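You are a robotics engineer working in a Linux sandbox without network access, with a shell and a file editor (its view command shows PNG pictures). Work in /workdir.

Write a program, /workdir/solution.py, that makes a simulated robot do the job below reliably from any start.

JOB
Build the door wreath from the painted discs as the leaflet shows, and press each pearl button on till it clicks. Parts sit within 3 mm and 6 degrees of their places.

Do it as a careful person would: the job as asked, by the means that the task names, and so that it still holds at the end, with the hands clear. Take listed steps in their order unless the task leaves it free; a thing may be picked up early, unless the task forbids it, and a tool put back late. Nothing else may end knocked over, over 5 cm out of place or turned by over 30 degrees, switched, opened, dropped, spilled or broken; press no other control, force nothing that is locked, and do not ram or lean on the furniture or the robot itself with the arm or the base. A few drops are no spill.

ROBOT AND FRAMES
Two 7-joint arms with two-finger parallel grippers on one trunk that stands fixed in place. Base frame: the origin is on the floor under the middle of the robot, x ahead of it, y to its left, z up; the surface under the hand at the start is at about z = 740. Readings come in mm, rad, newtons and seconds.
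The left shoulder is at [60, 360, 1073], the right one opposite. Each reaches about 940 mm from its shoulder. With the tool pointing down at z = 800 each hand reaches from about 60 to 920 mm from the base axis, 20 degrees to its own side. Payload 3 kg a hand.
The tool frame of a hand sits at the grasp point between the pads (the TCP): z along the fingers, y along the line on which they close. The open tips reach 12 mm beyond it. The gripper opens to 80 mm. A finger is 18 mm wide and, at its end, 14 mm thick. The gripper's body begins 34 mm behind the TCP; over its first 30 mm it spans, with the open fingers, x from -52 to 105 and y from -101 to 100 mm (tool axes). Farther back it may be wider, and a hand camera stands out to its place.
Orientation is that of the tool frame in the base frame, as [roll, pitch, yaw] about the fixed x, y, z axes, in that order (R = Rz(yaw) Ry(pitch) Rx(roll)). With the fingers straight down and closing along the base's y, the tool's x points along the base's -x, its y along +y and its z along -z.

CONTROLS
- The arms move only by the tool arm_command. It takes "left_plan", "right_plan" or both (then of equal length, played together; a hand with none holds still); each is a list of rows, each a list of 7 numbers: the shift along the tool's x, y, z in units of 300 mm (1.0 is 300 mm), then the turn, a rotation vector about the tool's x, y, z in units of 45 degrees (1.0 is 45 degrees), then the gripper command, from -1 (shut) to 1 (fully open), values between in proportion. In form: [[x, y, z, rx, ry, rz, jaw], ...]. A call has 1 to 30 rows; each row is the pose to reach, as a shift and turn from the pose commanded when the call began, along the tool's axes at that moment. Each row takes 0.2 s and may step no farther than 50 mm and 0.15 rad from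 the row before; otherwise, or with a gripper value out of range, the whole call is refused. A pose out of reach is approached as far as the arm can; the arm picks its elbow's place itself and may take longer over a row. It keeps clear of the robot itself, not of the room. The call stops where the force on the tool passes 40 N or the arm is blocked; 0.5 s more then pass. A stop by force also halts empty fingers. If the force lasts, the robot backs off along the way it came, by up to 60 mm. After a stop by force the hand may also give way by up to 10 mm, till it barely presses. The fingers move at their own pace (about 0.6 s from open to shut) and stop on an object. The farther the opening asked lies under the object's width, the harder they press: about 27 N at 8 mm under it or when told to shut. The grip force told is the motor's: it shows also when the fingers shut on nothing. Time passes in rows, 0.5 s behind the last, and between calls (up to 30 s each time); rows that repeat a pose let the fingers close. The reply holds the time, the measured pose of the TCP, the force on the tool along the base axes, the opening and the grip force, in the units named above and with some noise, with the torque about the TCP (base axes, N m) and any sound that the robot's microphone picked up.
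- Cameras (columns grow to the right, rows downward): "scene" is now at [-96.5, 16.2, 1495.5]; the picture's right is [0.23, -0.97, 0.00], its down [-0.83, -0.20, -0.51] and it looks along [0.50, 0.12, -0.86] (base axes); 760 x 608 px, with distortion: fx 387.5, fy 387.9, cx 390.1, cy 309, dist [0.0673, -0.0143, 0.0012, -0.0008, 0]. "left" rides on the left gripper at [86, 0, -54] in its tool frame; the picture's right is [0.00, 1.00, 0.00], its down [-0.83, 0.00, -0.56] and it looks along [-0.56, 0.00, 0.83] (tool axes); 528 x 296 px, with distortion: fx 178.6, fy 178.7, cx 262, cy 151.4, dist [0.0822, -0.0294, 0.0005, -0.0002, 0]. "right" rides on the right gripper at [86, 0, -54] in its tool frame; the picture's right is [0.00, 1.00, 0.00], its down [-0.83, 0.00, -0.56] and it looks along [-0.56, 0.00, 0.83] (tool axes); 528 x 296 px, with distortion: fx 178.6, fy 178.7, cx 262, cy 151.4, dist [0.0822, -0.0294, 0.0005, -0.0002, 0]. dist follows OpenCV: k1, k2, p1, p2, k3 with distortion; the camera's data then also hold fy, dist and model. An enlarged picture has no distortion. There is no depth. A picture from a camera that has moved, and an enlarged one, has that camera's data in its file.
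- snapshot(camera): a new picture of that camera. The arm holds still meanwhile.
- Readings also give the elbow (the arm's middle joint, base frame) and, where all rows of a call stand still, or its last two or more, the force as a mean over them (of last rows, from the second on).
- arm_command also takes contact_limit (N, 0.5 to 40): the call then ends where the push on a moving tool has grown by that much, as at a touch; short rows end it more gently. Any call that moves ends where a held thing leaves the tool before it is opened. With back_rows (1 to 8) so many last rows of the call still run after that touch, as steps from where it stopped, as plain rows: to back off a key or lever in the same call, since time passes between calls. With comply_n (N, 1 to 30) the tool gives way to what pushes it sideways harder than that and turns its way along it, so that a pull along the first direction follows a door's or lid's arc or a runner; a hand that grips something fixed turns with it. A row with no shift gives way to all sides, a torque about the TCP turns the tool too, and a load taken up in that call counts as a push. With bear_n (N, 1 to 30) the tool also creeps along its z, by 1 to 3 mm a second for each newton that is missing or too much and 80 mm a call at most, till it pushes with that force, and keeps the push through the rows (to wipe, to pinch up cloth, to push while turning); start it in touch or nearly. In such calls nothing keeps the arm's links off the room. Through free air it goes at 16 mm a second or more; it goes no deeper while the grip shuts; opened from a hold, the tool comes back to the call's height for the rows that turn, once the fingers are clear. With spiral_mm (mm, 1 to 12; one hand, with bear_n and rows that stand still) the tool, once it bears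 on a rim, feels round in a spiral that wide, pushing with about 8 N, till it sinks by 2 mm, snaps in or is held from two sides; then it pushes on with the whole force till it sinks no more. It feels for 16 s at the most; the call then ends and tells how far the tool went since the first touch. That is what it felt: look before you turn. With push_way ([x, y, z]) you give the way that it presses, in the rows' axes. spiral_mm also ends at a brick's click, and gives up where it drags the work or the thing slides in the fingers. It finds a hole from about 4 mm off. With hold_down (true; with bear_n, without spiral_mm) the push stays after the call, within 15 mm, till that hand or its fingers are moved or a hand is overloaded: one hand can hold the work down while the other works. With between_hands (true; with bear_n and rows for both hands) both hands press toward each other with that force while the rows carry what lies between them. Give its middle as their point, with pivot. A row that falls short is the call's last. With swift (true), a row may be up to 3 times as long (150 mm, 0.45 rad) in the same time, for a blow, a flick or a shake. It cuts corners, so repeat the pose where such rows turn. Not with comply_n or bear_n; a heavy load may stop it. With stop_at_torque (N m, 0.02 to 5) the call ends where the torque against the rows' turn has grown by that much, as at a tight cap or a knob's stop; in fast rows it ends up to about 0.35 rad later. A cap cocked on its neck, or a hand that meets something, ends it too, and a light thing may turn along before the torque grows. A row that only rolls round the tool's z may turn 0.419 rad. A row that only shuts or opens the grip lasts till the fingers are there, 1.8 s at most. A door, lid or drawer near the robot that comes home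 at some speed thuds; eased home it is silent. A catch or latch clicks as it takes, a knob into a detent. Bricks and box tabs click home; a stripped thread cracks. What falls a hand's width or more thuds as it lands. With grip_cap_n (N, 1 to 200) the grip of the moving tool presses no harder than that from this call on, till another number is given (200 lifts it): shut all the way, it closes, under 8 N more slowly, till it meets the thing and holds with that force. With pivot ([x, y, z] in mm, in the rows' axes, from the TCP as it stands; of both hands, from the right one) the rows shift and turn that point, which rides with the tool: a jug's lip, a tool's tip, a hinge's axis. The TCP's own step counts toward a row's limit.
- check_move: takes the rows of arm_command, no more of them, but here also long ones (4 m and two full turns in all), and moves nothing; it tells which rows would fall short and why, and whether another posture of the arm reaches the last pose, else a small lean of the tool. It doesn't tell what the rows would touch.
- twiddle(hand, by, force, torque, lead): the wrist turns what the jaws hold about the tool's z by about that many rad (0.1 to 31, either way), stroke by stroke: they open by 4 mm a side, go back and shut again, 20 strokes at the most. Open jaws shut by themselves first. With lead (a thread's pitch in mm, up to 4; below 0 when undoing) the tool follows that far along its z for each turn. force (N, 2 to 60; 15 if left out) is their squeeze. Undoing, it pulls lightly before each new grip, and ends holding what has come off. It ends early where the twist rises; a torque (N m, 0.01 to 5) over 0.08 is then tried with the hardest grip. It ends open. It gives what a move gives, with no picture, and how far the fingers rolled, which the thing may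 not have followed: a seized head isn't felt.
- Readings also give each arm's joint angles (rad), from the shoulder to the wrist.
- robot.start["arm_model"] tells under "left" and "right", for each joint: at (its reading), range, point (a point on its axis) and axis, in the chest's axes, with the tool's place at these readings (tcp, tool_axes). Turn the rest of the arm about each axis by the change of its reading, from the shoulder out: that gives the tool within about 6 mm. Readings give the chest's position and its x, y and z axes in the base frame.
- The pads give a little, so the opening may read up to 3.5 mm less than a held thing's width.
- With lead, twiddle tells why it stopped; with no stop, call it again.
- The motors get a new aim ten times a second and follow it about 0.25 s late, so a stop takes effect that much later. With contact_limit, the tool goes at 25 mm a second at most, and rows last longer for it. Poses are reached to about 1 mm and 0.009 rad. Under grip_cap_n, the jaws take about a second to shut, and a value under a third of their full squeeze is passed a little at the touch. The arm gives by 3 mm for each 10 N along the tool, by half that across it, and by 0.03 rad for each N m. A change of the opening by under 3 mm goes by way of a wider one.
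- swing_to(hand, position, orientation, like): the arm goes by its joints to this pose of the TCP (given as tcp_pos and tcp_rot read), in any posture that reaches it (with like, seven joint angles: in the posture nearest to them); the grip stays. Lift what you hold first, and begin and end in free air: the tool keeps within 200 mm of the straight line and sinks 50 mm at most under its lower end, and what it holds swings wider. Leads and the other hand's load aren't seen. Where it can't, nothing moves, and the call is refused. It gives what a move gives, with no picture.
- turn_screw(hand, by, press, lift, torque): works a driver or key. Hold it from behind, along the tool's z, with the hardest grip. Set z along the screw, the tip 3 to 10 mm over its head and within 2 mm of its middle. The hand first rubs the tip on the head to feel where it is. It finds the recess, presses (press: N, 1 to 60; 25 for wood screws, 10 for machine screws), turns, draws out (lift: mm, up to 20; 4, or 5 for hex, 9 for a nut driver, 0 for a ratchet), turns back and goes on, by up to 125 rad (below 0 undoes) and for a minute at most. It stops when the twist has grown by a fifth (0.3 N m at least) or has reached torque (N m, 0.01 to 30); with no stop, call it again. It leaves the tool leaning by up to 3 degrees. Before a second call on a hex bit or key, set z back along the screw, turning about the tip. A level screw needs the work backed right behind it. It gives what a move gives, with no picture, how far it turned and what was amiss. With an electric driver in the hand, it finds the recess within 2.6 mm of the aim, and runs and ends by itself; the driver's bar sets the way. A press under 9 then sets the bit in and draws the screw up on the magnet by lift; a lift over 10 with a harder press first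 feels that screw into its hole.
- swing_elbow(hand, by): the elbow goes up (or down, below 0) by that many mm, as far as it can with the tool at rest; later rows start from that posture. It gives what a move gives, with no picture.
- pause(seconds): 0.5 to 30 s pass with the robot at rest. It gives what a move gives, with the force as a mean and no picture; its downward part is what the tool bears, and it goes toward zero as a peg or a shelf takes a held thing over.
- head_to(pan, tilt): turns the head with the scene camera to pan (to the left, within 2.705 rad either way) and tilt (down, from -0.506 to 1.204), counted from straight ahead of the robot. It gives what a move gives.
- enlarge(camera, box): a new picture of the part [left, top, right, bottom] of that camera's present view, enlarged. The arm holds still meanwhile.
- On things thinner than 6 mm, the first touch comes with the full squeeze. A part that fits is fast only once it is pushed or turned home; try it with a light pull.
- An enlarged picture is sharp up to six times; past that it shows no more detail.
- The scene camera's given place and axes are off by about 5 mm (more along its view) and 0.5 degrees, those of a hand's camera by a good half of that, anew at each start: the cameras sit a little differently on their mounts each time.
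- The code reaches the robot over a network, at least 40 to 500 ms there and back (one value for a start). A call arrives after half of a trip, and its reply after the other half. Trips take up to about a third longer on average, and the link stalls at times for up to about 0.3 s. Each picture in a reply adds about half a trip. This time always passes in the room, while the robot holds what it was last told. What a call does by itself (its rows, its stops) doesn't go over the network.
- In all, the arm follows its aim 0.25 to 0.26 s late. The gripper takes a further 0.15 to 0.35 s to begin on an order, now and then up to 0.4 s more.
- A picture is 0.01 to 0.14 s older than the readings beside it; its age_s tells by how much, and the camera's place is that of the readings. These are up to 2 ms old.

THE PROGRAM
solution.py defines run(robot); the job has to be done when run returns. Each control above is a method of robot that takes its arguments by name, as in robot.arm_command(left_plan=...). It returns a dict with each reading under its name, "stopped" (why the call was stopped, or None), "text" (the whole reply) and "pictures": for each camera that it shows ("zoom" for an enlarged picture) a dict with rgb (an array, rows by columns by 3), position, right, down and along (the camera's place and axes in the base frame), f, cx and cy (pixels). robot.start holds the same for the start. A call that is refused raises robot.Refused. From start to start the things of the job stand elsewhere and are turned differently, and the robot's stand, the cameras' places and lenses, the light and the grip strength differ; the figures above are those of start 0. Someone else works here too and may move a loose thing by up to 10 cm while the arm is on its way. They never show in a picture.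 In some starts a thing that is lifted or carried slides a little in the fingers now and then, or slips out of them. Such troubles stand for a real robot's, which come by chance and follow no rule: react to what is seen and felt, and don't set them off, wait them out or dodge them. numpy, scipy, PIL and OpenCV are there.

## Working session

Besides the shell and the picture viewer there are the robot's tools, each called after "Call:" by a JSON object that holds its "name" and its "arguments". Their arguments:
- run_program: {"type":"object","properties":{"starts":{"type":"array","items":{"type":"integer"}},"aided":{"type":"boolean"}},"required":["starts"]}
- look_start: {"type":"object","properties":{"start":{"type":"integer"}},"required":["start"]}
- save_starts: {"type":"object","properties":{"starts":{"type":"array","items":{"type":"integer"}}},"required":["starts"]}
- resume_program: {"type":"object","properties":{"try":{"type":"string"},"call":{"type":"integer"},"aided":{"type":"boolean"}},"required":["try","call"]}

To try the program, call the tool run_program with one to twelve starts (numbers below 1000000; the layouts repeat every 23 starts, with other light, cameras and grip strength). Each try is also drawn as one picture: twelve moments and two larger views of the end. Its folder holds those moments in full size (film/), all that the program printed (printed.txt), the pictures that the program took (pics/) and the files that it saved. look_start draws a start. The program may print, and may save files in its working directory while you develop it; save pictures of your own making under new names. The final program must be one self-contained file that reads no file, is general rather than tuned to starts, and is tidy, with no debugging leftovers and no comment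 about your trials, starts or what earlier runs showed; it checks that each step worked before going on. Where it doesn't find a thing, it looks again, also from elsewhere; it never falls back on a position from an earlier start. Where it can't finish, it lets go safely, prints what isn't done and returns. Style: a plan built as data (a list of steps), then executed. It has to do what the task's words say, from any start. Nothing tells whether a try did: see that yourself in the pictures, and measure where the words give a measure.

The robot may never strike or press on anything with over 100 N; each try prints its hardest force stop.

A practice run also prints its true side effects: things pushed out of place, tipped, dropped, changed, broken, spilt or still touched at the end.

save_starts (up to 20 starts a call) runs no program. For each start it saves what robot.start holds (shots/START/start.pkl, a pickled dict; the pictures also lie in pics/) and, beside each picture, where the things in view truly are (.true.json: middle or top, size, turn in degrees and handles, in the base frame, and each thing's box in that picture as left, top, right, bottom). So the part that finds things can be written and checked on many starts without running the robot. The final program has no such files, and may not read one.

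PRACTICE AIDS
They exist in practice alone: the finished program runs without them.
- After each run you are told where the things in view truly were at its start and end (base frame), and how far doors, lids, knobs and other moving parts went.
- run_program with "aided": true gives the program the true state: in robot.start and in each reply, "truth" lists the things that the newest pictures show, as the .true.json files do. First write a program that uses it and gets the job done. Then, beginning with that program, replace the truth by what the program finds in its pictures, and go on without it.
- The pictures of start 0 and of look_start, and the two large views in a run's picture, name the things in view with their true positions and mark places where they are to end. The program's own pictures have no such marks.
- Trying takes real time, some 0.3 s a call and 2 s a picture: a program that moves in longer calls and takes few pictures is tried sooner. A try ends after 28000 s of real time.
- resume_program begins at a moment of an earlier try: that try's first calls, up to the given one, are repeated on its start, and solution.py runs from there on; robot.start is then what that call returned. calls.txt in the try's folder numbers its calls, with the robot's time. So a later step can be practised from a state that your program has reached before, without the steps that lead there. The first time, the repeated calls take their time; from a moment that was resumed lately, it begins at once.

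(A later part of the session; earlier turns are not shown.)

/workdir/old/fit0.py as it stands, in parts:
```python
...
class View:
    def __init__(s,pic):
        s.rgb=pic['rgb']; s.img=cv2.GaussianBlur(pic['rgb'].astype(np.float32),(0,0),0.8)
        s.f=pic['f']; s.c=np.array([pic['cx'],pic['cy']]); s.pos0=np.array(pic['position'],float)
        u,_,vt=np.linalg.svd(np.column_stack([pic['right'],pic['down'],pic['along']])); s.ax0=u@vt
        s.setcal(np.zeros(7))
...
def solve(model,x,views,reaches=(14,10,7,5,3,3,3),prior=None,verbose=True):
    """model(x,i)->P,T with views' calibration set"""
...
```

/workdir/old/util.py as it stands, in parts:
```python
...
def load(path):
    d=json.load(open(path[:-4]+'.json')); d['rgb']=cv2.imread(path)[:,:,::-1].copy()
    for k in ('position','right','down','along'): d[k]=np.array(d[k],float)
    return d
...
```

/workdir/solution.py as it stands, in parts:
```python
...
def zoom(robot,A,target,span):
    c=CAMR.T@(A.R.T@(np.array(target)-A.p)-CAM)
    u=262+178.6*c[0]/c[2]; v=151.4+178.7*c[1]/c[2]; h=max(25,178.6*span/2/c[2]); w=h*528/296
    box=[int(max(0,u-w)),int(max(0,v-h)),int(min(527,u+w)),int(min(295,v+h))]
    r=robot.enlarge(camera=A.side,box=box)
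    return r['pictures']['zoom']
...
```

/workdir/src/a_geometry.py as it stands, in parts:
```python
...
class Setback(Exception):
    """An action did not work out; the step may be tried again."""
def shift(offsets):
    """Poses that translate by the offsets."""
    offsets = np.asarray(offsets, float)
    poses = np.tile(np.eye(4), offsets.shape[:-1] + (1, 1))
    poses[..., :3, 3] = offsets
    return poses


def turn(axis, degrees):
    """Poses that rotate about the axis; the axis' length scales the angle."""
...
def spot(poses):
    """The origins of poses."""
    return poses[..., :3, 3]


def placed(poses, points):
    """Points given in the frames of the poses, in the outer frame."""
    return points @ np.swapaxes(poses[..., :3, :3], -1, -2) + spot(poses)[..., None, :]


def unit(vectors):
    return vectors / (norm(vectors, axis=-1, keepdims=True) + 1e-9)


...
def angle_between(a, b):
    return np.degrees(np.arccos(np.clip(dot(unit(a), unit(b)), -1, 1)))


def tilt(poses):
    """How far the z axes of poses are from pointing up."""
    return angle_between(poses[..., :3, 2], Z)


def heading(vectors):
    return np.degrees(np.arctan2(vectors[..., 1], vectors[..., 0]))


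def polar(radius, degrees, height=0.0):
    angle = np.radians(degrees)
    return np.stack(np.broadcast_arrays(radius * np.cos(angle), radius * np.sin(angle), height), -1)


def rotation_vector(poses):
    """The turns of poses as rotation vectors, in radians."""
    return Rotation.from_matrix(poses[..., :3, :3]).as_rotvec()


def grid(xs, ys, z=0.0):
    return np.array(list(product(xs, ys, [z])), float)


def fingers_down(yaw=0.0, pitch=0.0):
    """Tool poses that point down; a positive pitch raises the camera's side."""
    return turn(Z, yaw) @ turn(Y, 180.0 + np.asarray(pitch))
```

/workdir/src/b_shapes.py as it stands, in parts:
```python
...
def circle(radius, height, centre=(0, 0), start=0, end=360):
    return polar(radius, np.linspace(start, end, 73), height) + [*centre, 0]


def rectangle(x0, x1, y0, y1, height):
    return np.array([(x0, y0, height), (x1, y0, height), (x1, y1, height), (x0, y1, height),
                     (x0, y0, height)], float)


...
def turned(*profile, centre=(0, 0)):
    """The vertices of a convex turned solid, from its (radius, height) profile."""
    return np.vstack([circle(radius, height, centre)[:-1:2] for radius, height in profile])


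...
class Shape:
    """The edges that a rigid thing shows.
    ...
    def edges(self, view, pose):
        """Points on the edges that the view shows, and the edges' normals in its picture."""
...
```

```bash
cd /workdir && cat >> src/b_shapes.py <<'EOF'
# The fixtures' origins are on the table. The ring's x axis points at its hanger.
TABLE_HEIGHT = 740.0
RING_TOP, RING_INNER, RING_OUTER = 13.8, 71.2, 125.0
HANGER = (134.2, 0)
BOARD_TOP, BOARD_HALF = 9.2, (167.3, 131.5)
BOARD_PINS = [(103, 65), (0, -65), (-103, 65), (118, -65),
              *[(x, y + step) for x, y in ((0, 68), (-114.5, -67)) for step in (-44, 0, 44)]]
BOARD = Shape(8, upper=[rectangle(-BOARD_HALF[0], BOARD_HALF[0], -BOARD_HALF[1], BOARD_HALF[1],
                                  BOARD_TOP)])


@dataclass(frozen=True)
class Peg:
    """A round peg or a square-tipped post on the ring."""
    bearing: float
    top: float
    square: bool = False

    @property
    def offset(self):
        return polar(138 if self.square else 98, self.bearing)

    def solids(self, level):
        """Its solids above the level."""
        centre, top = self.offset[:2], self.top
        if not self.square:
            return [turned((4, level), (4, top - 1.8), (2.7, top), centre=centre)]
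        tip = [rectangle(-half, half, -half, half, z)[:4] + self.offset
               for half, z in ((4, POST_SHOULDER), (4, top - 1.7), (2.8, top))]
        return [np.vstack(tip), turned((7, RING_TOP), (7, POST_SHOULDER), centre=centre)]


POST_SHOULDER = 50.2
SHORT_PEGS = RED_PEG, PINK_PEG, VIOLET_PEG = [Peg(bearing, 47.5) for bearing in (150, 30, -90)]
TALL_PEGS = WHITE_PEG, BLUE_PEG, YELLOW_PEG = [Peg(bearing, 63.5) for bearing in (-150, 90, -30)]
POSTS = BUTTERFLY_POST, BOW_POST = [Peg(bearing, 61.6, square=True) for bearing in (-60, 180)]
PEGS = SHORT_PEGS + TALL_PEGS + POSTS


EOF
cat > src/c_vision.py <<'EOF'
# ----------------------------------------------------------------------------------- vision

FIXED, FREE = 0.01, 30.0
ON_TABLE = (FREE, FREE, FIXED, FIXED, FIXED, FREE)  # slack along and about x, y and z
LOOSE = (FREE, FREE, 1.0, 15, 15, FREE)


def gradients(image):
    smooth = cv2.GaussianBlur(image, (0, 0), 0.9)
    return [cv2.Sobel(smooth, cv2.CV_32F, *order, scale=1 / 8) for order in ((1, 0), (0, 1))]


def edge_strength(gx, gy, normals):
    """How much more the colour changes along the normals than across them."""
    nx, ny = normals[..., :1], normals[..., 1:]
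    return np.maximum(norm(gx * nx + gy * ny, axis=-1) - 0.7 * norm(gy * nx - gx * ny, axis=-1), 0)


def sample(image, pixels):
    return cv2.remap(image, pixels.astype(np.float32), None, cv2.INTER_LINEAR,
                     borderMode=cv2.BORDER_REPLICATE)


class View:
    """An enlarged picture, and the hand whose camera took it, if any."""

    def __init__(self, picture, hand=None):
        self.rgb = picture["rgb"].astype(np.float32)
        self.focal, self.centre = picture["f"], np.array([picture["cx"], picture["cy"]])
        self.size = np.array(self.rgb.shape[1::-1])
        left, _, right = np.linalg.svd(np.column_stack([picture[k] for k in ("right", "down", "along")]))
        self.given = shift(picture["position"])
        self.given[:3, :3] = left @ right
        self.hand = hand
        self.tool, self.opening = (hand.pose, hand.opening) if hand else (None, None)
        self.gradients = gradients(self.rgb)
        self.edge_maps = {}

    @property
    def camera(self):
        return self.given @ self.hand.mount if self.hand else self.given

    @property
    def eye(self):
        return spot(self.camera)

    def local(self, points):
        camera = self.camera
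        return (points - spot(camera)) @ camera[:3, :3]

    def project(self, points):
        local = self.local(points)
        return local[..., :2] / np.maximum(local[..., 2:], 1) * self.focal + self.centre

    def pixel_size(self, points):
        return self.local(points)[..., 2] / self.focal

    def shows(self, points):
        """Which points are in the picture and not behind a finger."""
        pixels = self.project(points)
        shown = ((pixels > 2) & (pixels < self.size - 3)).all(-1)
        if self.hand:
            eye = placed(inv(self.tool), self.eye[None])[0]
            rays = (points - self.eye) @ self.tool[:3, :3] + 1e-9
            for box, side in product(FINGER_BOXES, (1, -1)):
                corners = (box + Y * self.opening / 2) * [1, side, 1]
                a, b = (corners[0] - eye) / rays, (corners[1] - eye) / rays
                enter, leave = np.minimum(a, b).max(-1), np.maximum(a, b).min(-1)
                shown &= (enter > leave) | (enter > 1)
        return shown

    def colours(self, points):
        return sample(self.rgb, self.project(points)[None])[0]

    def nearest_edges(self, points, normals, reach):
        """For each point, the distance along its normal to the best edge in reach, and its weight."""
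        size = self.pixel_size(points)
        pixels = max(reach / size.mean(), 1.6)
        steps = np.linspace(-pixels, pixels, 2 * int(min(pixels * 1.4 + 1, 30)) + 1)
        probes = self.project(points)[:, None] + steps[:, None] * normals[:, None]
        strength = edge_strength(*[sample(g, probes) for g in self.gradients], normals[:, None])
        before, here, after = strength[:, :-2], strength[:, 1:-1], strength[:, 2:]
        peaks = here * ((here >= before) & (here > after))
        best = np.arange(len(points)), (peaks * np.exp(-(steps[1:-1] / pixels) ** 2)).argmax(1)
        bend = np.minimum(before[best] - 2 * here[best] + after[best], -1e-6)
        nudge = np.clip((before[best] - after[best]) / bend / 2, -1, 1) * (steps[1] - steps[0])
        return (steps[1:-1][best[1]] + nudge) * size, peaks[best] / (peaks[best] + 2.5)

    def edge_map(self, zoom):
        """Closeness to an edge of each of eight directions, in the picture shrunk by the zoom."""
        if zoom not in self.edge_maps:
            gx, gy = gradients(cv2.resize(self.rgb, None, fx=zoom, fy=zoom, interpolation=cv2.INTER_AREA))
            maps = []
            for normal in polar(1, np.arange(8) * 22.5)[:, :2].astype(np.float32):
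                strength = edge_strength(gx, gy, normal)
                strength = np.maximum(strength - cv2.GaussianBlur(strength, (0, 0), 2.5), 0)
                closeness = cv2.dilate(strength / (strength + 3), np.ones((3, 3)))
                maps.append(cv2.GaussianBlur(closeness, (0, 0), 0.8))
            self.edge_maps[zoom] = np.array(maps)
        return self.edge_maps[zoom]

    def match(self, shape, pose, offsets, zoom):
        """How well the shape's edges fall on the picture's, for each offset from the pose."""
        points, normals = shape.edges(self, pose)
        stride = len(points) // 80 + 1
        points, normals = points[::stride], normals[::stride]
        maps = self.edge_map(zoom)
        pixels = ((self.project(points + offsets[:, None]) + 0.5) * zoom).astype(int)
        columns, rows = np.clip(pixels, 0, np.array(maps.shape[:0:-1]) - 1).transpose(2, 0, 1)
        directions = np.round(heading(normals) / 22.5).astype(int) % 8
        return maps[directions, rows, columns].sum(1) / (len(points) + 4)


def agreement(shape, pose, views, tolerance=0.3):
    """The share, from 0 to 1, of the shape's edges that the views bear out."""
    total, count = 0.0, 4
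    for view in views:
        points, normals = shape.edges(view, pose)
        if len(points):
            slack = max(tolerance, 0.8 * view.pixel_size(points).mean())
            gaps, weights = view.nearest_edges(points, normals, 2.5 * slack)
            total, count = total + weights @ np.exp(-0.5 * (gaps / slack) ** 2), count + len(points)
    return total / count


def refine(shape, pose, views, reaches, slack, axes=np.eye(3), calibrate=None):
    """The pose moved until the shape's edges lie on those of the views.

    Slack is how far the pose may be off along and about the axes. With calibrate, that hand's
    camera mount is adjusted too.
    """
    scale = np.array([1, 1, 1, *np.radians([1, 1, 1])] * 2)
    stiffness = np.diag(1 / np.r_[slack, [5, 5, 5, 0.6, 0.6, 0.6]] ** 2)
    middle = shape.solids[0].mean(0) if len(shape.solids) == 1 else np.zeros(3)
    moved = np.zeros(12)
    for reach in reaches:
        pivot = placed(pose, middle[None])[0]
        rows = [np.zeros((0, 14))]
        for view in views:
            points, normals = shape.edges(view, pose)
            if len(points):
                local = view.local(points)
                pull = np.c_[normals, -dot(normals, local[:, :2]) / local[:, 2]]
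                outer = pull @ view.camera[:3, :3].T
                mount = -np.c_[pull, np.cross(local, pull)] * (calibrate is not None)
                rows.append(np.c_[outer @ axes, np.cross(points - pivot, outer) @ axes, mount,
                                  np.transpose(view.nearest_edges(points, normals, reach))])
        rows = np.vstack(rows)
        jacobian, gaps, step = rows[:, :12] * scale, rows[:, 12], np.zeros(12)
        for _ in range(5):
            weights = 4 * rows[:, 13] / (1 + ((gaps - jacobian @ step) * 2.5 / reach) ** 2) ** 2
            weighted = jacobian.T * weights
            step = np.linalg.solve(weighted @ jacobian + stiffness, weighted @ gaps - stiffness @ moved)
        moved += step
        pose = shift(pivot + axes @ step[:3]) @ turn(axes @ step[3:6], 1) @ shift(-pivot) @ pose
        if calibrate:
            calibrate.mount = calibrate.mount @ shift(step[6:9]) @ turn(step[9:], 1)
    return pose


def locate(shape, views, guesses, radius, step, slack, axes=np.eye(3), keep=4):
    """The best-fitting pose and its agreement, searched round the guesses along two of the axes."""
    marks = np.arange(-(radius // step), radius // step + 1) * step
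    offsets = grid(marks, marks) @ axes.T
    zooms = [min(1, round(2 * view.pixel_size(spot(guesses[0])) / step, 2)) for view in views]
    scores = np.array([sum(view.match(shape, guess, offsets, zoom) for view, zoom in zip(views, zooms))
                       for guess in guesses])
    reaches = [max(step * factor, 0.6) for factor in (2.5, 2, 1.5, 1, 0.7, 0.5)]
    poses = [refine(shape, shift(offsets[scores[k].argmax()]) @ guesses[k], views, reaches, slack, axes)
             for k in np.argsort(-scores.max(1))[:keep]]
    fits = [agreement(shape, pose, views, 0.3 * step) for pose in poses]
    return poses[np.argmax(fits)], max(fits)


EOF
cat > src/d_world.py <<'EOF'
# ------------------------------------------------------------------------------------ world


def prism(centre, top, half=(0, 0), radius=0.0, yaw=0.0, slope=(0, 0)):
    """An obstacle: a rounded rectangle, raised from below to a top that may slope."""
    return np.array([*centre[:2], top, *half, radius, yaw, *slope], float)


def block(pose, centre, top, half=(0, 0), radius=0.0, slope=(0, 0)):
    """A prism given in the frame of an upright pose."""
    x, y, z = placed(pose, np.array([[*centre[:2], top]], float))[0]
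    return prism((x, y), z, half, radius, heading(pose[:3, 0]), slope)


def prism_gaps(solid, points):
    """How far points lie beside a prism, and how far above it."""
    x, y, top, half_x, half_y, radius, yaw, slope_x, slope_y = solid
    cos, sin = polar(1, yaw)[:2]
    dx, dy = points[..., 0] - x, points[..., 1] - y
    u, v = dx * cos + dy * sin, dy * cos - dx * sin
    out_u, out_v = abs(u) - half_x, abs(v) - half_y
    beside = (np.hypot(np.maximum(out_u, 0), np.maximum(out_v, 0))
              + np.minimum(np.maximum(out_u, out_v), 0) - radius)
    above = (points[..., 2] - top - slope_x * u - slope_y * v) / norm([1, slope_x, slope_y])
    return beside, above


def distance(solids, points, limit):
    """The distance from each point to the nearest prism, up to the limit; negative inside one."""
    points, shape = points.reshape(-1, 3), points.shape[:-1]
    nearest = np.full(len(points), float(limit))
    low, high = points.min(0), points.max(0)
    for solid in solids:
        extent = norm(solid[3:5]) + solid[5]
        ceiling = solid[2] + extent * norm(solid[7:]) + limit
        if low[2] > ceiling or norm(solid[:2] - np.clip(solid[:2], low[:2], high[:2])) > extent + limit:
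            continue
        near = np.flatnonzero((points[:, 2] < ceiling) & (abs(points[:, 1] - solid[1]) < extent + limit))
        beside, above = prism_gaps(solid, points[near])
        gaps = np.hypot(np.maximum(beside, 0), np.maximum(above, 0)) + np.minimum(np.maximum(beside, above), 0)
        nearest[near] = np.minimum(nearest[near], gaps)
    return nearest.reshape(shape)


@dataclass(eq=False)
class Part:
    kind: Kind
    pose: np.ndarray
    fit: float = 0.0
    troubles: int = 0

    @property
    def middle(self):
        return spot(self.pose) + self.pose[:3, 2] * self.kind.height / 2

    def prisms(self):
        kind, axis = self.kind, self.pose[:3, 2]
        lean, level = norm(axis[:2]), abs(axis[2])
        top = self.middle[2] + level * kind.height / 2 + lean * kind.radius
        solids = [prism(self.middle, top, (lean * kind.height / 2, (1 - level) * kind.radius),
                        level * kind.radius, heading(axis))]
        if kind.span:
            slope = -axis[:2] * np.sign(axis[2]) / max(level, 0.3)
            solids.append(prism(spot(self.pose), self.pose[2, 3] + kind.deck, radius=kind.span, slope=slope))
        return solids


class Wreath:
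    """The ring and the parts stacked on its pegs."""

    def __init__(self, pose):
        self.pose = pose
        self.stacks = {peg: [] for peg in PEGS}

    def level(self, peg, layers=None):
        """The height of the face that bears the next part, or the part after so many layers."""
        base = POST_SHOULDER if peg.square else RING_TOP
        return base + sum(kind.height for kind in self.stacks[peg][:layers])

    def seat(self, peg, layers=None):
        return self.pose @ shift(peg.offset + Z * self.level(peg, layers))

    def tip(self, peg):
        return placed(self.pose, (peg.offset + Z * peg.top)[None])[0]

    def mounted(self):
        """Each mounted part's kind and its offset from the ring's origin."""
        return [(kind, peg.offset + Z * self.level(peg, layer))
                for peg, stack in self.stacks.items() for layer, kind in enumerate(stack)]

    def covers(self):
        covers = [(*peg.offset[:2], 4, 0, peg.top) for peg in PEGS]
        covers += [(*peg.offset[:2], 7, 0, POST_SHOULDER) for peg in POSTS]
        for kind, (x, y, z) in self.mounted():
            covers += [(x, y, kind.radius, z, z + kind.height - 3 * kind.clicks),
                       (x, y, kind.span, z, z + 1)]
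        return np.array(covers)

    def peg_shape(self, peg):
        return Shape(0.6, peg.solids(self.level(peg)), covers=self.covers())

    def shape(self):
        solids = [solid for peg in PEGS for solid in peg.solids(min(self.level(peg), peg.top - 2))]
        lines = [circle(RING_INNER, RING_TOP), circle(7, RING_TOP, HANGER),
                 circle(18, RING_TOP, HANGER, -105, 105),
                 *[circle(RING_OUTER, RING_TOP, (0, 0), *arc) for arc in ((8, 176), (184, 296), (304, 352))],
                 *[circle(14, RING_TOP, post.offset[:2], post.bearing - 120, post.bearing + 120) for post in POSTS]]
        for kind, offset in self.mounted():
            solids += [solid + offset for solid in kind.shape.solids]
            lines += [line + offset for line in kind.shape.upper]
        return Shape(4, solids, lines, covers=self.covers())

    def prisms(self):
        width = (RING_OUTER - RING_INNER) / 2
        solids = [block(self.pose, centre, RING_TOP, radius=width + 0.5)
                  for centre in polar(RING_INNER + width, np.arange(0, 360, 10))]
        solids.append(block(self.pose, HANGER, RING_TOP, radius=18))
        solids += [block(self.pose, post.offset, RING_TOP, radius=14) for post in POSTS]
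        solids += [block(self.pose, peg.offset, peg.top, radius=7 if peg.square else 4.5) for peg in PEGS]
        return solids + [solid for kind, offset in self.mounted()
                         for solid in Part(kind, self.pose @ shift(offset)).prisms()]


class World:
    """What is known about the bench and the things on it."""

    def __init__(self, ring):
        self.wreath = Wreath(ring)
        self.table = shift(spot(ring))
        self.leaflet = self.table @ shift((192, 0, 0))
        self.boards = [self.table @ shift((8, side * 315, 0)) for side in (1, -1)]
        self.doubt = 55.0
        self.parts = []

    def floors(self):
        """The flat things on which a part can stand."""
        return [block(self.table, (0, 0), 0, (3000, 3000)),
                *[block(board, (0, 0), BOARD_TOP, BOARD_HALF) for board in self.boards]]

    def obstacles(self, but=None):
        """Prisms for all that stands on the floors, but for one part."""
        solids = [block(self.table, (0, 907), 2000, (2000, 300), self.doubt),
                  block(self.leaflet, (70, 0), 140, (70, 210), self.doubt, (1.92, 0)),
                  block(self.leaflet, (165, 0), 280, (30, 210), self.doubt),
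                  prism((60, 360), 1150, radius=100), prism((60, -360), 1150, radius=100)]
        for board, side in zip(self.boards, (1, -1)):
            solids += [block(board, (x, side * y), BOARD_TOP + 8, radius=5) for x, y in BOARD_PINS]
        solids += [solid for part in self.parts if part is not but for solid in part.prisms()]
        return solids + self.wreath.prisms()

    def solids(self, but=None):
        return self.floors() + self.obstacles(but)


EOF
cat > src/e_hands.py <<'EOF'
# ------------------------------------------------------------------------------------ hands

CAMERA = np.array([86.0, 0, -54])
FINGERTIP = 12.3
FINGER_BOXES = np.array([[(-10, 0.3, -11), (10, 15, 12)], [(-12, 6, -40), (12, 27, -9)]])
FINGER_BALLS = np.array([*product((-8, 0, 8), (1, 7, 13), [FINGERTIP - 1], [1]),
                         *product((-7, 7), (2, 12), (4, -5), [2.5]), (0, 13, -16, 10), (0, 17, -28, 11)])
BODY_BALLS = np.array([*product((-17, 17), np.linspace(-93, 93, 15), [-44.5], [12]),
                       *product([0], np.linspace(-84, 84, 11), [-54.5], [22]),
                       *product([0], np.linspace(-72, 72, 5), [-88], [36]),
                       *product([-48], (-13, 0, 13), (-50, -66, -82), [7]),
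                       (91, 0, -68, 23), (60, 0, -84, 12), (0, 62, -135, 40), (0, -78, -120, 22),
                       *product([0], [0], (-135, -175, -215, -255), [50])])
UPPER_ARM, FOREARM, WRIST_OFFSET, TOOL_LENGTH = 326.6, 392.8, 88.0, 207.0


class Hand:
    """One arm with its gripper and camera."""

    def __init__(self, robot, side, world):
        self.robot, self.side, self.world = robot, side, world
        model = robot.start["arm_model"][side]
        self.shoulder = np.add(robot.start["chest position"], model["point"][0])
        sign = -np.sign(np.dot(model["axis"][6], model["tool_axes"][2]))
        self.twist_range = np.sort(sign * np.degrees(model["range"][6]))
        self.mount = np.eye(4)
        self.held = None
        self.read(robot.start)
        self.jaw = self.opening

    def read(self, reply):
        self.pose = shift(reply[self.side + "_tcp_pos"])
        self.pose[:3, :3] = Rotation.from_euler("xyz", reply[self.side + "_tcp_rot"]).as_matrix()
        self.opening = reply[self.side + "_gripper_width"]
        self.force = np.array(reply[self.side + "_wrist_force"])
        self.elbow = np.array(reply[self.side + "_elbow"])
        return reply

    def posture(self, tools):
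        """With the elbow up: the wrists, elbows and last joint angles, and how far within reach."""
        fingers = tools[..., :3, 2]
        bend = spot(tools) - TOOL_LENGTH * fingers
        forearm = unit(bend - self.shoulder)
        for _ in range(5):
            outward = unit(forearm - dot(forearm, fingers)[..., None] * fingers)
            wrist = bend - WRIST_OFFSET * outward
            reach = norm(wrist - self.shoulder, axis=-1, keepdims=True)
            ahead = (wrist - self.shoulder) / reach
            side = unit(np.cross(Z, ahead))
            run = np.minimum((reach ** 2 + UPPER_ARM ** 2 - FOREARM ** 2) / (2 * reach), UPPER_ARM)
            elbow = self.shoulder + run * ahead + np.sqrt(abs(UPPER_ARM ** 2 - run ** 2)) * np.cross(ahead, side)
            forearm = unit(wrist - elbow)
            forearm = unit(forearm + 0.215 * np.cross(side, forearm))
        middle = self.twist_range.mean()
        twist = np.degrees(np.arctan2(-dot(outward, tools[..., :3, 1]), -dot(outward, tools[..., :3, 0])))
        twist = (twist - middle + 180) % 360 - 180 + middle
        spare = np.min([(708 - reach[..., 0]) / 40, (reach[..., 0] - 240) / 60,
                        (np.ptp(self.twist_range) / 2 - 6 - abs(twist - middle)) / 20,
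                        (angle_between(forearm, fingers) - 15) / 15,
                        (dot(outward, unit(ahead * [1, 1, 0])) - 0.1) / 0.3], axis=0)
        return wrist, elbow, twist, spare

    def reaches(self, tools):
        return self.posture(tools)[3] > 0

    def clearance(self, tools, solids, opening=None, loaded=False):
        """How far hand and arm stay from the solids at each tool pose, up to 15 mm."""
        finger = FINGER_BALLS + [0, (self.opening if opening is None else opening) / 2, 0, 0]
        balls = [finger, finger * [1, -1, 1, 1], BODY_BALLS]
        if loaded and self.held:
            kind = self.held.kind
            rim = placed(self.held.pose, polar(kind.span, np.arange(0, 360, 15)))
            balls += [np.c_[rim, np.full(len(rim), 4)], [[*self.held.middle, np.hypot(kind.radius, kind.height / 2)]]]
        balls = np.vstack(balls)
        wrist, elbow = self.posture(tools)[:2]
        arm = np.stack([wrist + (elbow - wrist) * share for share in (0, 0.25, 0.5, 0.75, 1)], -2)
        gaps = distance(solids, np.concatenate([placed(tools, balls[:, :3]), arm], -2), 95)
        return np.minimum((gaps - np.r_[balls[:, 3], [80] * 5]).min(-1), 15)

    def coordinates(self, tools):
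        """Tool poses as position, yaw and lean; the yaw keeps within the wrist's range."""
        fingers = tools[..., :3, 2]
        lean = unit(np.cross(-Z, fingers)) * angle_between(-Z, fingers)[..., None]
        yaw = heading(-(turn(lean, -1) @ tools)[..., :3, 0])
        expected = heading(spot(tools) - self.shoulder) + self.posture(tools)[2]
        yaw = yaw + 360 * np.round((expected - yaw) / 360)
        return np.concatenate([spot(tools), yaw[..., None], lean[..., :2]], -1)

    def effort(self, tools, start=None):
        """Roughly the seconds that it takes to get to each pose."""
        change = self.coordinates(tools) - self.coordinates(self.pose if start is None else start)
        return np.maximum(norm(change[..., :3], axis=-1) / 200, norm(change[..., 3:], axis=-1) / 37)

    @staticmethod
    def interpolate(keys, step, degrees=7.5):
        """Tool poses along straight legs between coordinates, without the first."""
        rows = []
        for start, end in zip(keys, keys[1:]):
            count = int(np.ceil(max(norm((end - start)[:3]) / step, norm((end - start)[3:]) / degrees)))
            rows += list(np.linspace(start, end, count + 1)[1:])
        rows = np.array(rows or keys[-1:])
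        return shift(rows[:, :3]) @ turn(rows[:, 4:] @ np.eye(2, 3), 1) @ fingers_down(rows[:, 3])

    def route(self, goal):
        """Poses that lead to the goal: up, across as low as is safe, and down. None if there are none."""
        start, end = self.coordinates(self.pose), self.coordinates(goal)
        solids = self.world.solids()
        hubs = placed(self.world.table, grid((-120, 0, 100), np.arange(-450, 451, 150)))
        hubs = hubs[np.argsort(norm((hubs - start[:3])[:, :2], axis=1) + norm((hubs - end[:3])[:, :2], axis=1))]
        lowest = min(start[2], end[2])
        heights = [lowest] + [h for h in TABLE_HEIGHT + np.array([70, 95, 120, 160, 230, 330]) if h > lowest + 5]
        options = [(hub, height) for hub in [None, *hubs[:12]] for height in heights]
        ranks = [rank * 25 + height for rank in range(13) for height in heights]
        for hub, height in (options[k] for k in np.argsort(ranks, kind="stable")):
            up, over = start.copy(), end.copy()
            up[2], over[2] = max(up[2], height), max(over[2], height)
            across = [up, over]
            if hub is not None:
                across[1:1] = [np.r_[hub[:2], max(up[2], over[2]), key[3:]] for key in (up, over)]
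            path = np.concatenate([self.interpolate([up], 1), self.interpolate(across, 12, 5)])
            spare = self.posture(path)[3]
            if spare.min() < min(0, spare[0] - 0.1):
                continue
            gaps = self.clearance(path, solids, loaded=True)
            if gaps.min() > min(12, gaps[0] - 0.5, gaps[-1] - 0.5) and (gaps[5:-5] > 5).all():
                return self.interpolate([start, *across, end], 30 if self.held else 45)
        return None

    def follow(self, poses, **options):
        """Move through the poses, 0.2 s each; the reply of the last call."""
        for first in range(0, len(poses), 20):
            steps = inv(self.pose) @ poses[first:first + 20]
            rows = np.c_[spot(steps) / 300, rotation_vector(steps) / (np.pi / 4),
                         np.full(len(steps), np.clip(self.jaw / 40 - 1, -1, 1))]
            reply = self.read(self.robot.arm_command(**{self.side + "_plan": rows.tolist()}, **options))
            if reply["stopped"]:
                break
        return reply

    def glide(self, goal, step=30, **options):
        """Move straight to a pose nearby."""
        return self.follow(self.interpolate([self.coordinates(self.pose), self.coordinates(goal)], step), **options)

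    def travel(self, goals):
        """Go round the obstacles to the first of the goals that has a way to it."""
        for goal in goals:
            path = self.route(goal)
            if path is not None:
                reply = self.follow(path)
                if reply["stopped"] or norm(spot(self.pose) - spot(goal)) > 4:
                    raise Setback(f"the {self.side} hand did not arrive: {reply['stopped']}")
                return
        raise Setback(f"the {self.side} hand found no way")

    def vantages(self, point, distance_wanted, slant, aim=(34, 0), unlike=(), but=None):
        """Tool poses from which the camera sees the point, best first.

        Slant is the wanted angle of the line of sight from the vertical; aim is that line's angle
        from the fingers and to the side. Lines near those in unlike are avoided.
        """
        yaw = self.coordinates(self.pose)[3]
        yaws, pitches, ranges = np.array(list(product(
            yaw + np.arange(0, 360, 15), (-20, -10, 0, 10, 20, 30), (1, 1.3, 1.7)))).T
        tools = fingers_down(yaws, pitches)
        sights = placed(tools, spot(turn(Y, -aim[0]) @ turn(X, aim[1]) @ shift(Z))[None])[:, 0]
        eyes = point - sights * (ranges * distance_wanted)[:, None]
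        tools = shift(eyes) @ tools @ shift(-CAMERA)
        spare = self.posture(tools)[3]
        cost = self.effort(tools) + abs(angle_between(sights, -Z) - slant) / 8 + 8 * (ranges - 1)
        cost += 2 * np.maximum(1 - spare, 0)
        for eye in unlike:
            cost += np.maximum(45 - angle_between(eye - point, -sights), 0) / 5
        order = [k for k in np.argsort(cost) if spare[k] > 0]
        if not order:
            return tools[:0]
        tools, eyes, cost = tools[order], eyes[order], cost[order]
        lines = point + (eyes - point)[:, None] * np.geomspace(0.1, 0.9, 14)[:, None]
        cost += np.maximum(10 - distance(self.world.obstacles(but), lines, 10).min(1), 0) / 2
        order = np.argsort(cost)
        return tools[order][self.clearance(tools[order], self.world.solids(), loaded=True) > 10]

    def photograph(self, point, span):
        """An enlarged picture that covers the span round the point."""
        local = placed(inv(self.pose @ self.lens @ self.mount), point[None])[0]
        size = self.frame
        middle = self.lens_centre + self.focal * local[:2] / local[2]
        half = size / 2 * np.clip(self.focal * span * norm(local) / local[2] ** 2 / size[1], 1 / 6, 1)
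        middle = np.clip(middle, half, size - half)
        box = np.round(np.r_[middle - half, middle + half]).astype(int).tolist()
        return View(self.robot.enlarge(camera=self.side, box=box)["pictures"]["zoom"], self)


EOF
python3 - <<'EOF'
import re
s=open('/workdir/src/e_hands.py').read()
s=s.replace("""        self.jaw = self.opening

    def read""","""        self.jaw = self.opening
        picture = robot.start["pictures"][side]
        self.frame = np.array(picture["rgb"].shape[1::-1])
        self.focal, self.lens_centre = picture["f"], np.array([picture["cx"], picture["cy"]])
        self.lens = inv(self.pose) @ View(picture).camera

    def read""")
open('/workdir/src/e_hands.py','w').write(s)
EOF
cat src/a_*.py src/b_*.py src/c_*.py src/d_*.py src/e_*.py > core.py && python3 - <<'EOF'
import sys,pickle,time; sys.path.insert(0,'/workdir')
from core import *
np.set_printoptions(precision=2,suppress=True,linewidth=200)
class R: pass
for k in (0,3,7):
    r=R(); r.start=pickle.load(open(f'/workdir/shots/{k}/start.pkl','rb'))
    w=World(shift((448,194,740)))
    for side in('left','right'):
        h=Hand(r,side,w); print(h.twist_range,h.posture(h.pose),h.elbow,np.degrees(r.start[side+'_joint angles'][6]),spot(h.lens))
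h=Hand(r,'left',w)
t=time.time(); v=h.vantages(np.array([456,440,763.]),140,30); print(len(v),time.time()-t,h.coordinates(v[:3]))
t=time.time(); p=h.route(v[0]); print(time.time()-t,h.coordinates(p))
print(h.posture(fingers_down([0,50,-100],0)+0*shift([0,0,0]) @ shift([0,0,0]) if 0 else shift([600,360,800])@fingers_down([0,50,-100],0))[2])
EOF
```

```text
[-209.  119.] (array([ 570.84,  239.97, 1240.11]), array([ 207.44,  325.35, 1362.36]), np.float64(13.259849167589081), np.float64(2.9825596827028034)) [ 207.8  330.4 1361.7] 14.094761760218251 [ 85.9   -0.54 -53.9 ]
[-119.  209.] (array([ 476.43, -302.48, 1284.3 ]), array([ 103.57, -353.98, 1396.62]), np.float64(-7.900748871843504), np.float64(2.999999906198742)) [ 100.4 -350.2 1396.3] 7.62033867523995 [ 86.8    1.04 -54.  ]
[-209.  119.] (array([ 576.01,  146.03, 1297.11]), array([ 216.75,  294.96, 1352.23]), np.float64(22.547863695460606), np.float64(2.6565159834178447)) [ 217.2  296.7 1351.6] 23.319382261824504 [ 86.1   -0.44 -54.  ]
[-119.  209.] (array([ 299.99, -370.96, 1223.1 ]), array([ -61.37, -354.6 , 1376.22]), np.float64(2.610237582852861), np.float64(0.7188784400412042)) [ -61.1 -338.2 1376. ] -5.328507494716656 [ 85.8    0.73 -54.1 ]
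[-209.  119.] (array([ 573.84,  244.56, 1259.69]), array([ 204.39,  327.56, 1364.15]), np.float64(12.673836780510598), np.float64(2.999999907878711)) [ 204.6  332.  1363.1] 13.407212406061264 [ 86.2   -0.79 -53.7 ]
[-119.  209.] (array([ 476.59, -246.44, 1248.29]), array([ 124.18, -342.5 , 1392.75]), np.float64(-15.260822215497456), np.float64(2.7518596853035504)) [ 123.9 -344.3 1394.4] 15.01149423242757 [ 85.8    0.88 -54.  ]
305 0.021269798278808594 [[471.92 430.82 822.78 -29.98   5.     8.66]
 [473.75 435.25 822.78 -14.98   2.58   9.66]
 [474.37 440.01 822.78   0.02  -0.    10.  ]]
0.0069179534912109375 [[ 638.84  248.05 1027.15   -3.31    0.53    0.96]
 [ 617.97  270.89 1001.61   -6.64    1.09    1.92]
 [ 597.11  293.74  976.06   -9.98    1.65    2.89]
 [ 576.24  316.59  950.51  -13.31    2.21    3.85]
 [ 555.38  339.43  924.97  -16.64    2.77    4.81]
 [ 534.51  362.28  899.42  -19.98    3.32    5.77]
 [ 513.65  385.13  873.88  -23.31    3.88    6.74]
 [ 492.78  407.97  848.33  -26.64    4.44    7.7 ]
 [ 471.92  430.82  822.78  -29.98    5.      8.66]]
[  -0.   50. -100.]
```

```bash
cd /workdir && ls runs/007_start0/pics | head -8; head -12 runs/007_start0/calls.txt | cut -c1-200; cat runs/007_start0/pics/*zoom.json | head -c 600; echo; df -h /workdir | tail -1; du -sh runs/*
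```

```text
000_left.json
000_left.png
000_right.json
000_right.png
000_scene.json
000_scene.png
005_zoom.json
005_zoom.png
1 2.1 s arm_command
2 4.0 s arm_command
3 5.8 s arm_command
4 5.9 s enlarge
5 8.8 s arm_command
6 9.0 s enlarge
7 13.4 s arm_command
8 13.6 s enlarge
9 15.3 s arm_command
10 15.4 s enlarge
11 18.7 s arm_command
12 18.8 s enlarge
{"position": [383.0, 439.1, 871.8], "right": [0.001, 1.0, 0.0037], "down": [0.8303, -0.003, 0.5573], "along": [0.5573, 0.0025, -0.8303], "f": 434.3, "cx": 264.9, "cy": 150.2, "age_s": 0.033}{"position": [440.5, 345.1, 868.3], "right": [-0.9851, 0.1723, 0.0009], "down": [0.1431, 0.8151, 0.5613], "along": [0.096, 0.553, -0.8276], "f": 465.9, "cx": 262.6, "cy": 84.3, "age_s": 0.018}{"position": [419.6, 502.6, 870.9], "right": [0.8665, 0.4991, 0.0011], "down": [0.4138, -0.7197, 0.5576], "along": [0.279, -0.4827, -0.8302], "f": 434.3, "cx": 263.8, "cy": 147.8, "age_s": 0.021}{"position": [456.2, 56
/dev/vda        252G  1.6G   80G   2% /
11M	runs/002_start0
5.4M	runs/003_start0
38M	runs/004_start0
5.9M	runs/005_start0
20M	runs/006_start0
26M	runs/007_start0
```

```bash
cd /workdir && python3 - <<'EOF'
s=open('src/e_hands.py').read()
s=s.replace("""        order = [k for k in np.argsort(cost) if spare[k] > 0]
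""","""        order = [k for k in np.argsort(cost) if spare[k] > 0 and tools[k, 2, 3] > TABLE_HEIGHT + 65]
""")
s=s.replace("""                    raise Setback(f"the {self.side} hand did not arrive: {reply['stopped']}")
                return
""","""                    raise Setback(f"the {self.side} hand did not arrive: {reply['stopped']}")
                return self.raise_elbow()
""")
s=s.replace("""    def vantages(self""","""    def raise_elbow(self):
        \"\"\"Bring a strayed elbow back over the arm, where the planning expects it.\"\"\"
        wanted = self.posture(self.pose)[1]
        if norm(wanted - self.elbow) > 70:
            self.read(self.robot.swing_elbow(hand=self.side, by=float(max(wanted[2] - self.elbow[2], 10))))

    def park(self):
        \"\"\"Go to rest, high and out of the other hand's way.\"\"\"
        outward = np.sign(self.shoulder[1])
        rests = shift(self.shoulder + [(x, outward * y, 20) for x, y in ((330, 130), (380, 0))]) @ fingers_down()
        if norm(spot(rests) - spot(self.pose), axis=1).min() > 10:
            self.travel(rests[self.clearance(rests, self.world.solids()) > 10])

    def vantages(self""")
s=s.rstrip()+'''

    def look(self, point, span, distance_wanted=140, slant=35, **options):
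        """Move the camera to where it sees the point well, and take a picture."""
        self.travel(self.vantages(point, distance_wanted, slant, **options)[:12])
        return self.photograph(point, span)

    def calibrate(self, part):
        """Find how the camera really sits on the hand, from looks at a disc from all sides."""
        shape, slack = part.kind.shape, (FREE, FREE, FREE, 5, 5, FREE)
        views, seen, pose = [], [], part.pose
        for distance_wanted, slant, aim in ((220, 5, (30, 0)), (140, 35, (34, 0)), (150, 52, (34, 0)),
                                            (190, 35, (10, 28)), (190, 35, (10, -28)), (140, 25, (34, 0))):
            views.append(self.look(spot(pose), 140 if views else 210, distance_wanted, slant, aim=aim,
                                   unlike=[view.eye for view in views], but=part))
            found, fit = locate(shape, views[-1:], [pose], 16 if seen else 40, 2, slack)
            if fit < 0.5:
                raise Setback(f"the {self.side} camera lost sight of the {part.kind.name}")
            seen.append(spot(found))
            pose = found if len(seen) == 1 else pose
        system = np.vstack([np.c_[np.eye(3), -view.camera[:3, :3]] for view in views] + [np.eye(3, 6, 3) / 5])
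        solution = np.linalg.lstsq(system, np.r_[np.ravel(seen), 0, 0, 0], rcond=None)[0]
        self.mount = self.mount @ shift(solution[3:])
        pose = shift(solution[:3] - spot(pose)) @ pose
        pose = refine(shape, pose, views, (3, 3, 2, 2, 1.5, 1, 1, 0.7), slack, calibrate=self)
        if min(agreement(shape, pose, [view], 0.4) for view in views) < 0.5:
            self.mount = np.eye(4)
            raise Setback(f"the {self.side} camera's looks at the {part.kind.name} disagree")
        part.pose = pose


'''
open('src/e_hands.py','w').write(s)
EOF
cat > dev_rec.py <<'EOF'

# ======================================================================== development only
import pickle, time, traceback
np.set_printoptions(precision=2, suppress=True, linewidth=220)
RECORDS = []
TAG = [None]
TRUTH = {}
class Spy:
    def __init__(s, robot):
        s.robot = robot; s.start = robot.start; s.Refused = robot.Refused; s.n = 0; s.clock = 0; s.note(robot.start); s.log = []
    def note(s, r):
        s.truth = r.get('truth')
        for t in (s.truth['things'] if isinstance(s.truth, dict) else s.truth or []):
            key = [k for k in TRUTH if k[0] == t['name'] and norm(np.subtract(k[1], t['centre'])) < 6]
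            TRUTH[key[0] if key else (t['name'], tuple(t['centre']))] = t
    def __getattr__(s, name):
        f = getattr(s.robot, name)
        def call(**k):
            r = f(**k); s.n += 1; s.clock = r.get('clock', s.clock); s.note(r)
            c = dict(r); c['pictures'] = {n: {**p, 'rgb': cv2.imencode('.png', p['rgb'])[1]} for n, p in r.get('pictures', {}).items()}
            s.log.append((name, k, c, TAG[0]))
            return r
        return call
EOF
cat > dev_collect.py <<'EOF'
def kind_of(name):
    for k in KINDS:
        if k.name.split()[0] in name.split(): return k
def run(robot):
    robot = Spy(robot); out = []
    try: collect(robot, out)
    except Exception: traceback.print_exc(); print(traceback.format_exc()[-900:])
    pickle.dump(dict(start=robot.start, log=robot.log, out=out, truth=TRUTH), open('rec.pkl', 'wb'))
def collect(robot, out):
    def find(n): return [t for t in TRUTH.values() if n in t['name']]
    def keep(tag, v, **k): out.append(dict(tag=tag, call=robot.n - 1, side=v.hand and v.hand.side, tool=v.tool, opening=v.opening, **k))
    ring = np.array(find('ring')[0]['centre']) + [0, 4, 0]; ring[2] = 740
    w = World(shift(ring))
    L, R = [Hand(robot, s, w) for s in ('left', 'right')]
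    for h in (L, R):
        def spy(h=h, f=h.raise_elbow):
            wanted = h.posture(h.pose)[1]; d = norm(wanted - h.elbow); f()
            if d > 70: print('elbow', h.side, h.coordinates(h.pose), 'off %.0f -> %.0f' % (d, norm(wanted - h.elbow)))
        h.raise_elbow = spy
    keep('scene', View(robot.enlarge(camera='scene', box=[0, 0, 759, 607])['pictures']['zoom']))
    R.park(); L.park()
    v = View(robot.enlarge(camera='scene', box=[0, 0, 759, 607])['pictures']['zoom']); keep('scene', v)
    for dy in (-400, 0, 400):
        c = v.project(ring + [30, dy, 0]); keep('scenezoom', View(robot.enlarge(camera='scene', box=[int(a) for a in np.clip(np.r_[c - [125, 100], c + [125, 100]], 0, [759, 607] * 2)])['pictures']['zoom']))
    for h, n in ((R, 'blue'), (L, 'pink')):
        t = find(n)[0]; part = Part(kind_of(t['name']), shift(np.array(t['centre']) + [8, -10, -7]))
        TAG[0] = 'cal'
        try:
            h.calibrate(part); print(h.side, 'mount', spot(h.mount), np.degrees(rotation_vector(h.mount)), 'disc', spot(part.pose), tilt(part.pose), t['centre'], robot.clock)
        except Setback as e: print('CAL', e)
        TAG[0] = None
        out.append(dict(tag='mount', side=h.side, mount=h.mount))
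        for dx, dy in ([(-70, 0), (-70, 410), (170, 400), (120, 0)] if h is L else [(-70, -400), (170, -400)]):
            p = ring + [dx, dy, 0]
            try: v = h.look(p, 400, 330, 12, aim=(22, 0))
            except Setback as e: print('STATION', dx, dy, e); continue
            keep('wide', v)
            for t in list(TRUTH.values()):
                k = kind_of(t['name']); c = np.array(t['centre'])
                if k and v.shows(c[None])[0] and angle_between(c - v.eye, -Z) < 48:
                    keep('zoom', h.photograph(c, 170 if k in DISCS else 110 if k.span else 60), truth=t)
        if h is R: h.park()
    print('clock', robot.clock, 'things', len([t for t in TRUTH.values() if kind_of(t['name'])]))
    w.table = shift((np.array(find('pink')[0]['centre']) + find('blue')[0]['centre']) / 2 * [1, 1, 0] + [-8, 0, 740])
    w.leaflet = w.table @ shift((192, 0, 0)); w.doubt = 15
    todo = [t for t in TRUTH.values() if kind_of(t['name']) and (kind_of(t['name']) not in DISCS or t['tilt'] > 1)]
    for h in (L, R):
        mine = [t for t in todo if (t['centre'][1] > ring[1] - 120) == (h is L)]
        while mine:
            t = min(mine, key=lambda t: norm(t['centre'] - spot(h.pose))); mine.remove(t)
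            k = kind_of(t['name']); c = np.array(t['centre']); eyes = []
            for i in range(2):
                try: v = h.look(c, 140 if k in DISCS else 100 if k.span else 55, 140, 35, unlike=eyes)
                except Setback as e: print('LOOK', t['name'], c, e); break
                eyes.append(v.eye); keep('close', v, truth=t)
        h.park()
    print('done', robot.clock, robot.n)
EOF
cat > mk.sh <<'EOF'
#!/bin/bash
# usage: mk.sh [dev files...]   builds core.py and solution.py
cd /workdir; cat src/[a-z]_*.py > core.py; cat core.py "$@" > solution.py; python3 -m py_compile solution.py
EOF
chmod +x mk.sh; ./mk.sh dev_rec.py dev_collect.py
```

```text
(no output)
```

Call:
{"name": "run_program", "arguments": {"starts": [0], "aided": true}}

```text
start 0: the program ran to its end; ended at 161 s after 134 calls; force stops 0; side effects: none; picture: runs/008_start0/film.png
truly, at the start (base frame, mm): wreath ring middle [448.0, 190.0, 772.0], turned -90.0 degrees; short spacer middle [606.0, 346.0, 746.0], turned -2.0 degrees; violet flower disc middle [353.0, 570.0, 756.0], turned -90.0 degrees; tall spacer middle [336.0, -337.0, 754.0], turned 70.0 degrees; yellow flower disc middle [353.0, -190.0, 756.0], turned -40.0 degrees; short spacer middle [309.0, 431.0, 755.0], turned -113.0 degrees; pink flower disc middle [456.0, 440.0, 756.0], turned 10.0 degrees; tall spacer middle [456.0, -193.0, 763.0], turned -90.0 degrees; blue flower disc middle [456.0, -60.0, 756.0], turned 60.0 degrees; red flower disc middle [559.0, 570.0, 756.0], turned 110.0 degrees; tall spacer middle [349.0, 25.0, 750.0], turned 2.0 degrees; white flower disc middle [559.0, -190.0, 756.0], turned 160.0 degrees; wooden bow middle [566.0, 440.0, 758.0], turned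 -90.0 degrees; wooden butterfly middle [577.0, -60.0, 758.0], turned -90.0 degrees; pearl button middle [573.0, 709.0, 748.0], turned -127.0 degrees; pearl button middle [304.0, -58.0, 757.0], turned 147.0 degrees
truly, at the end (base frame, mm): wreath ring middle [448.0, 190.0, 772.0], turned -90.0 degrees; short spacer middle [606.0, 346.0, 746.0], turned -2.0 degrees; violet flower disc middle [353.0, 570.0, 756.0], turned -90.0 degrees; tall spacer middle [336.0, -337.0, 754.0], turned 70.0 degrees; yellow flower disc middle [353.0, -190.0, 756.0], turned -40.0 degrees; short spacer middle [309.0, 431.0, 755.0], turned -113.0 degrees; pink flower disc middle [456.0, 440.0, 756.0], turned 10.0 degrees; tall spacer middle [456.0, -193.0, 763.0], turned -90.0 degrees; blue flower disc middle [456.0, -60.0, 756.0], turned 60.0 degrees; short spacer middle [428.0, 729.0, 746.0], turned -48.0 degrees; red flower disc middle [559.0, 570.0, 756.0], turned 110.0 degrees; tall spacer middle [349.0, 25.0, 750.0], turned 2.0 degrees; white flower disc middle [559.0, -190.0, 756.0], turned 160.0 degrees; wooden bow middle [566.0, 440.0, 758.0], turned -90.0 degrees; wooden butterfly middle [577.0, -60.0, 758.0], turned -90.0 degrees; pearl button middle [573.0, 709.0, 748.0], turned -127.0 degrees
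elbow right [465.6  -81.7  813.4  119.82  17.75  10.4 ] off 164 -> 47
right mount [ 0.66 -0.83 -2.03] [ 0.31  0.23 -0.09] disc [455.6  -59.14 748.51] 0.11526815647979491 [456.0, -60.0, 756.0] 23.5
elbow left [445.3  433.2  806.1   14.98   5.22 -19.6 ] off 280 -> 122
elbow left [ 478.8   441.5   811.3  -164.71   -5.32   19.57] off 129 -> 50
left mount [ 3.51  1.86 -2.53] [ 0.37 -0.    0.37] disc [456.25 439.56 748.56] 0.02639182860730728 [456.0, 440.0, 756.0] 62.7
elbow left [379.6  597.9  993.9  -89.55   9.97   0.45] off 77 -> 46
clock 77.6 things 16
elbow left [567.7  448.   819.4   75.78   0.16  -0.06] off 99 -> 35
elbow left [436.6  696.1  837.6  -74.38  28.78   8.13] off 75 -> 42
elbow right [569.9  -63.9  818.6  210.08   0.41   0.5 ] off 109 -> 49
done 161.1 134
```

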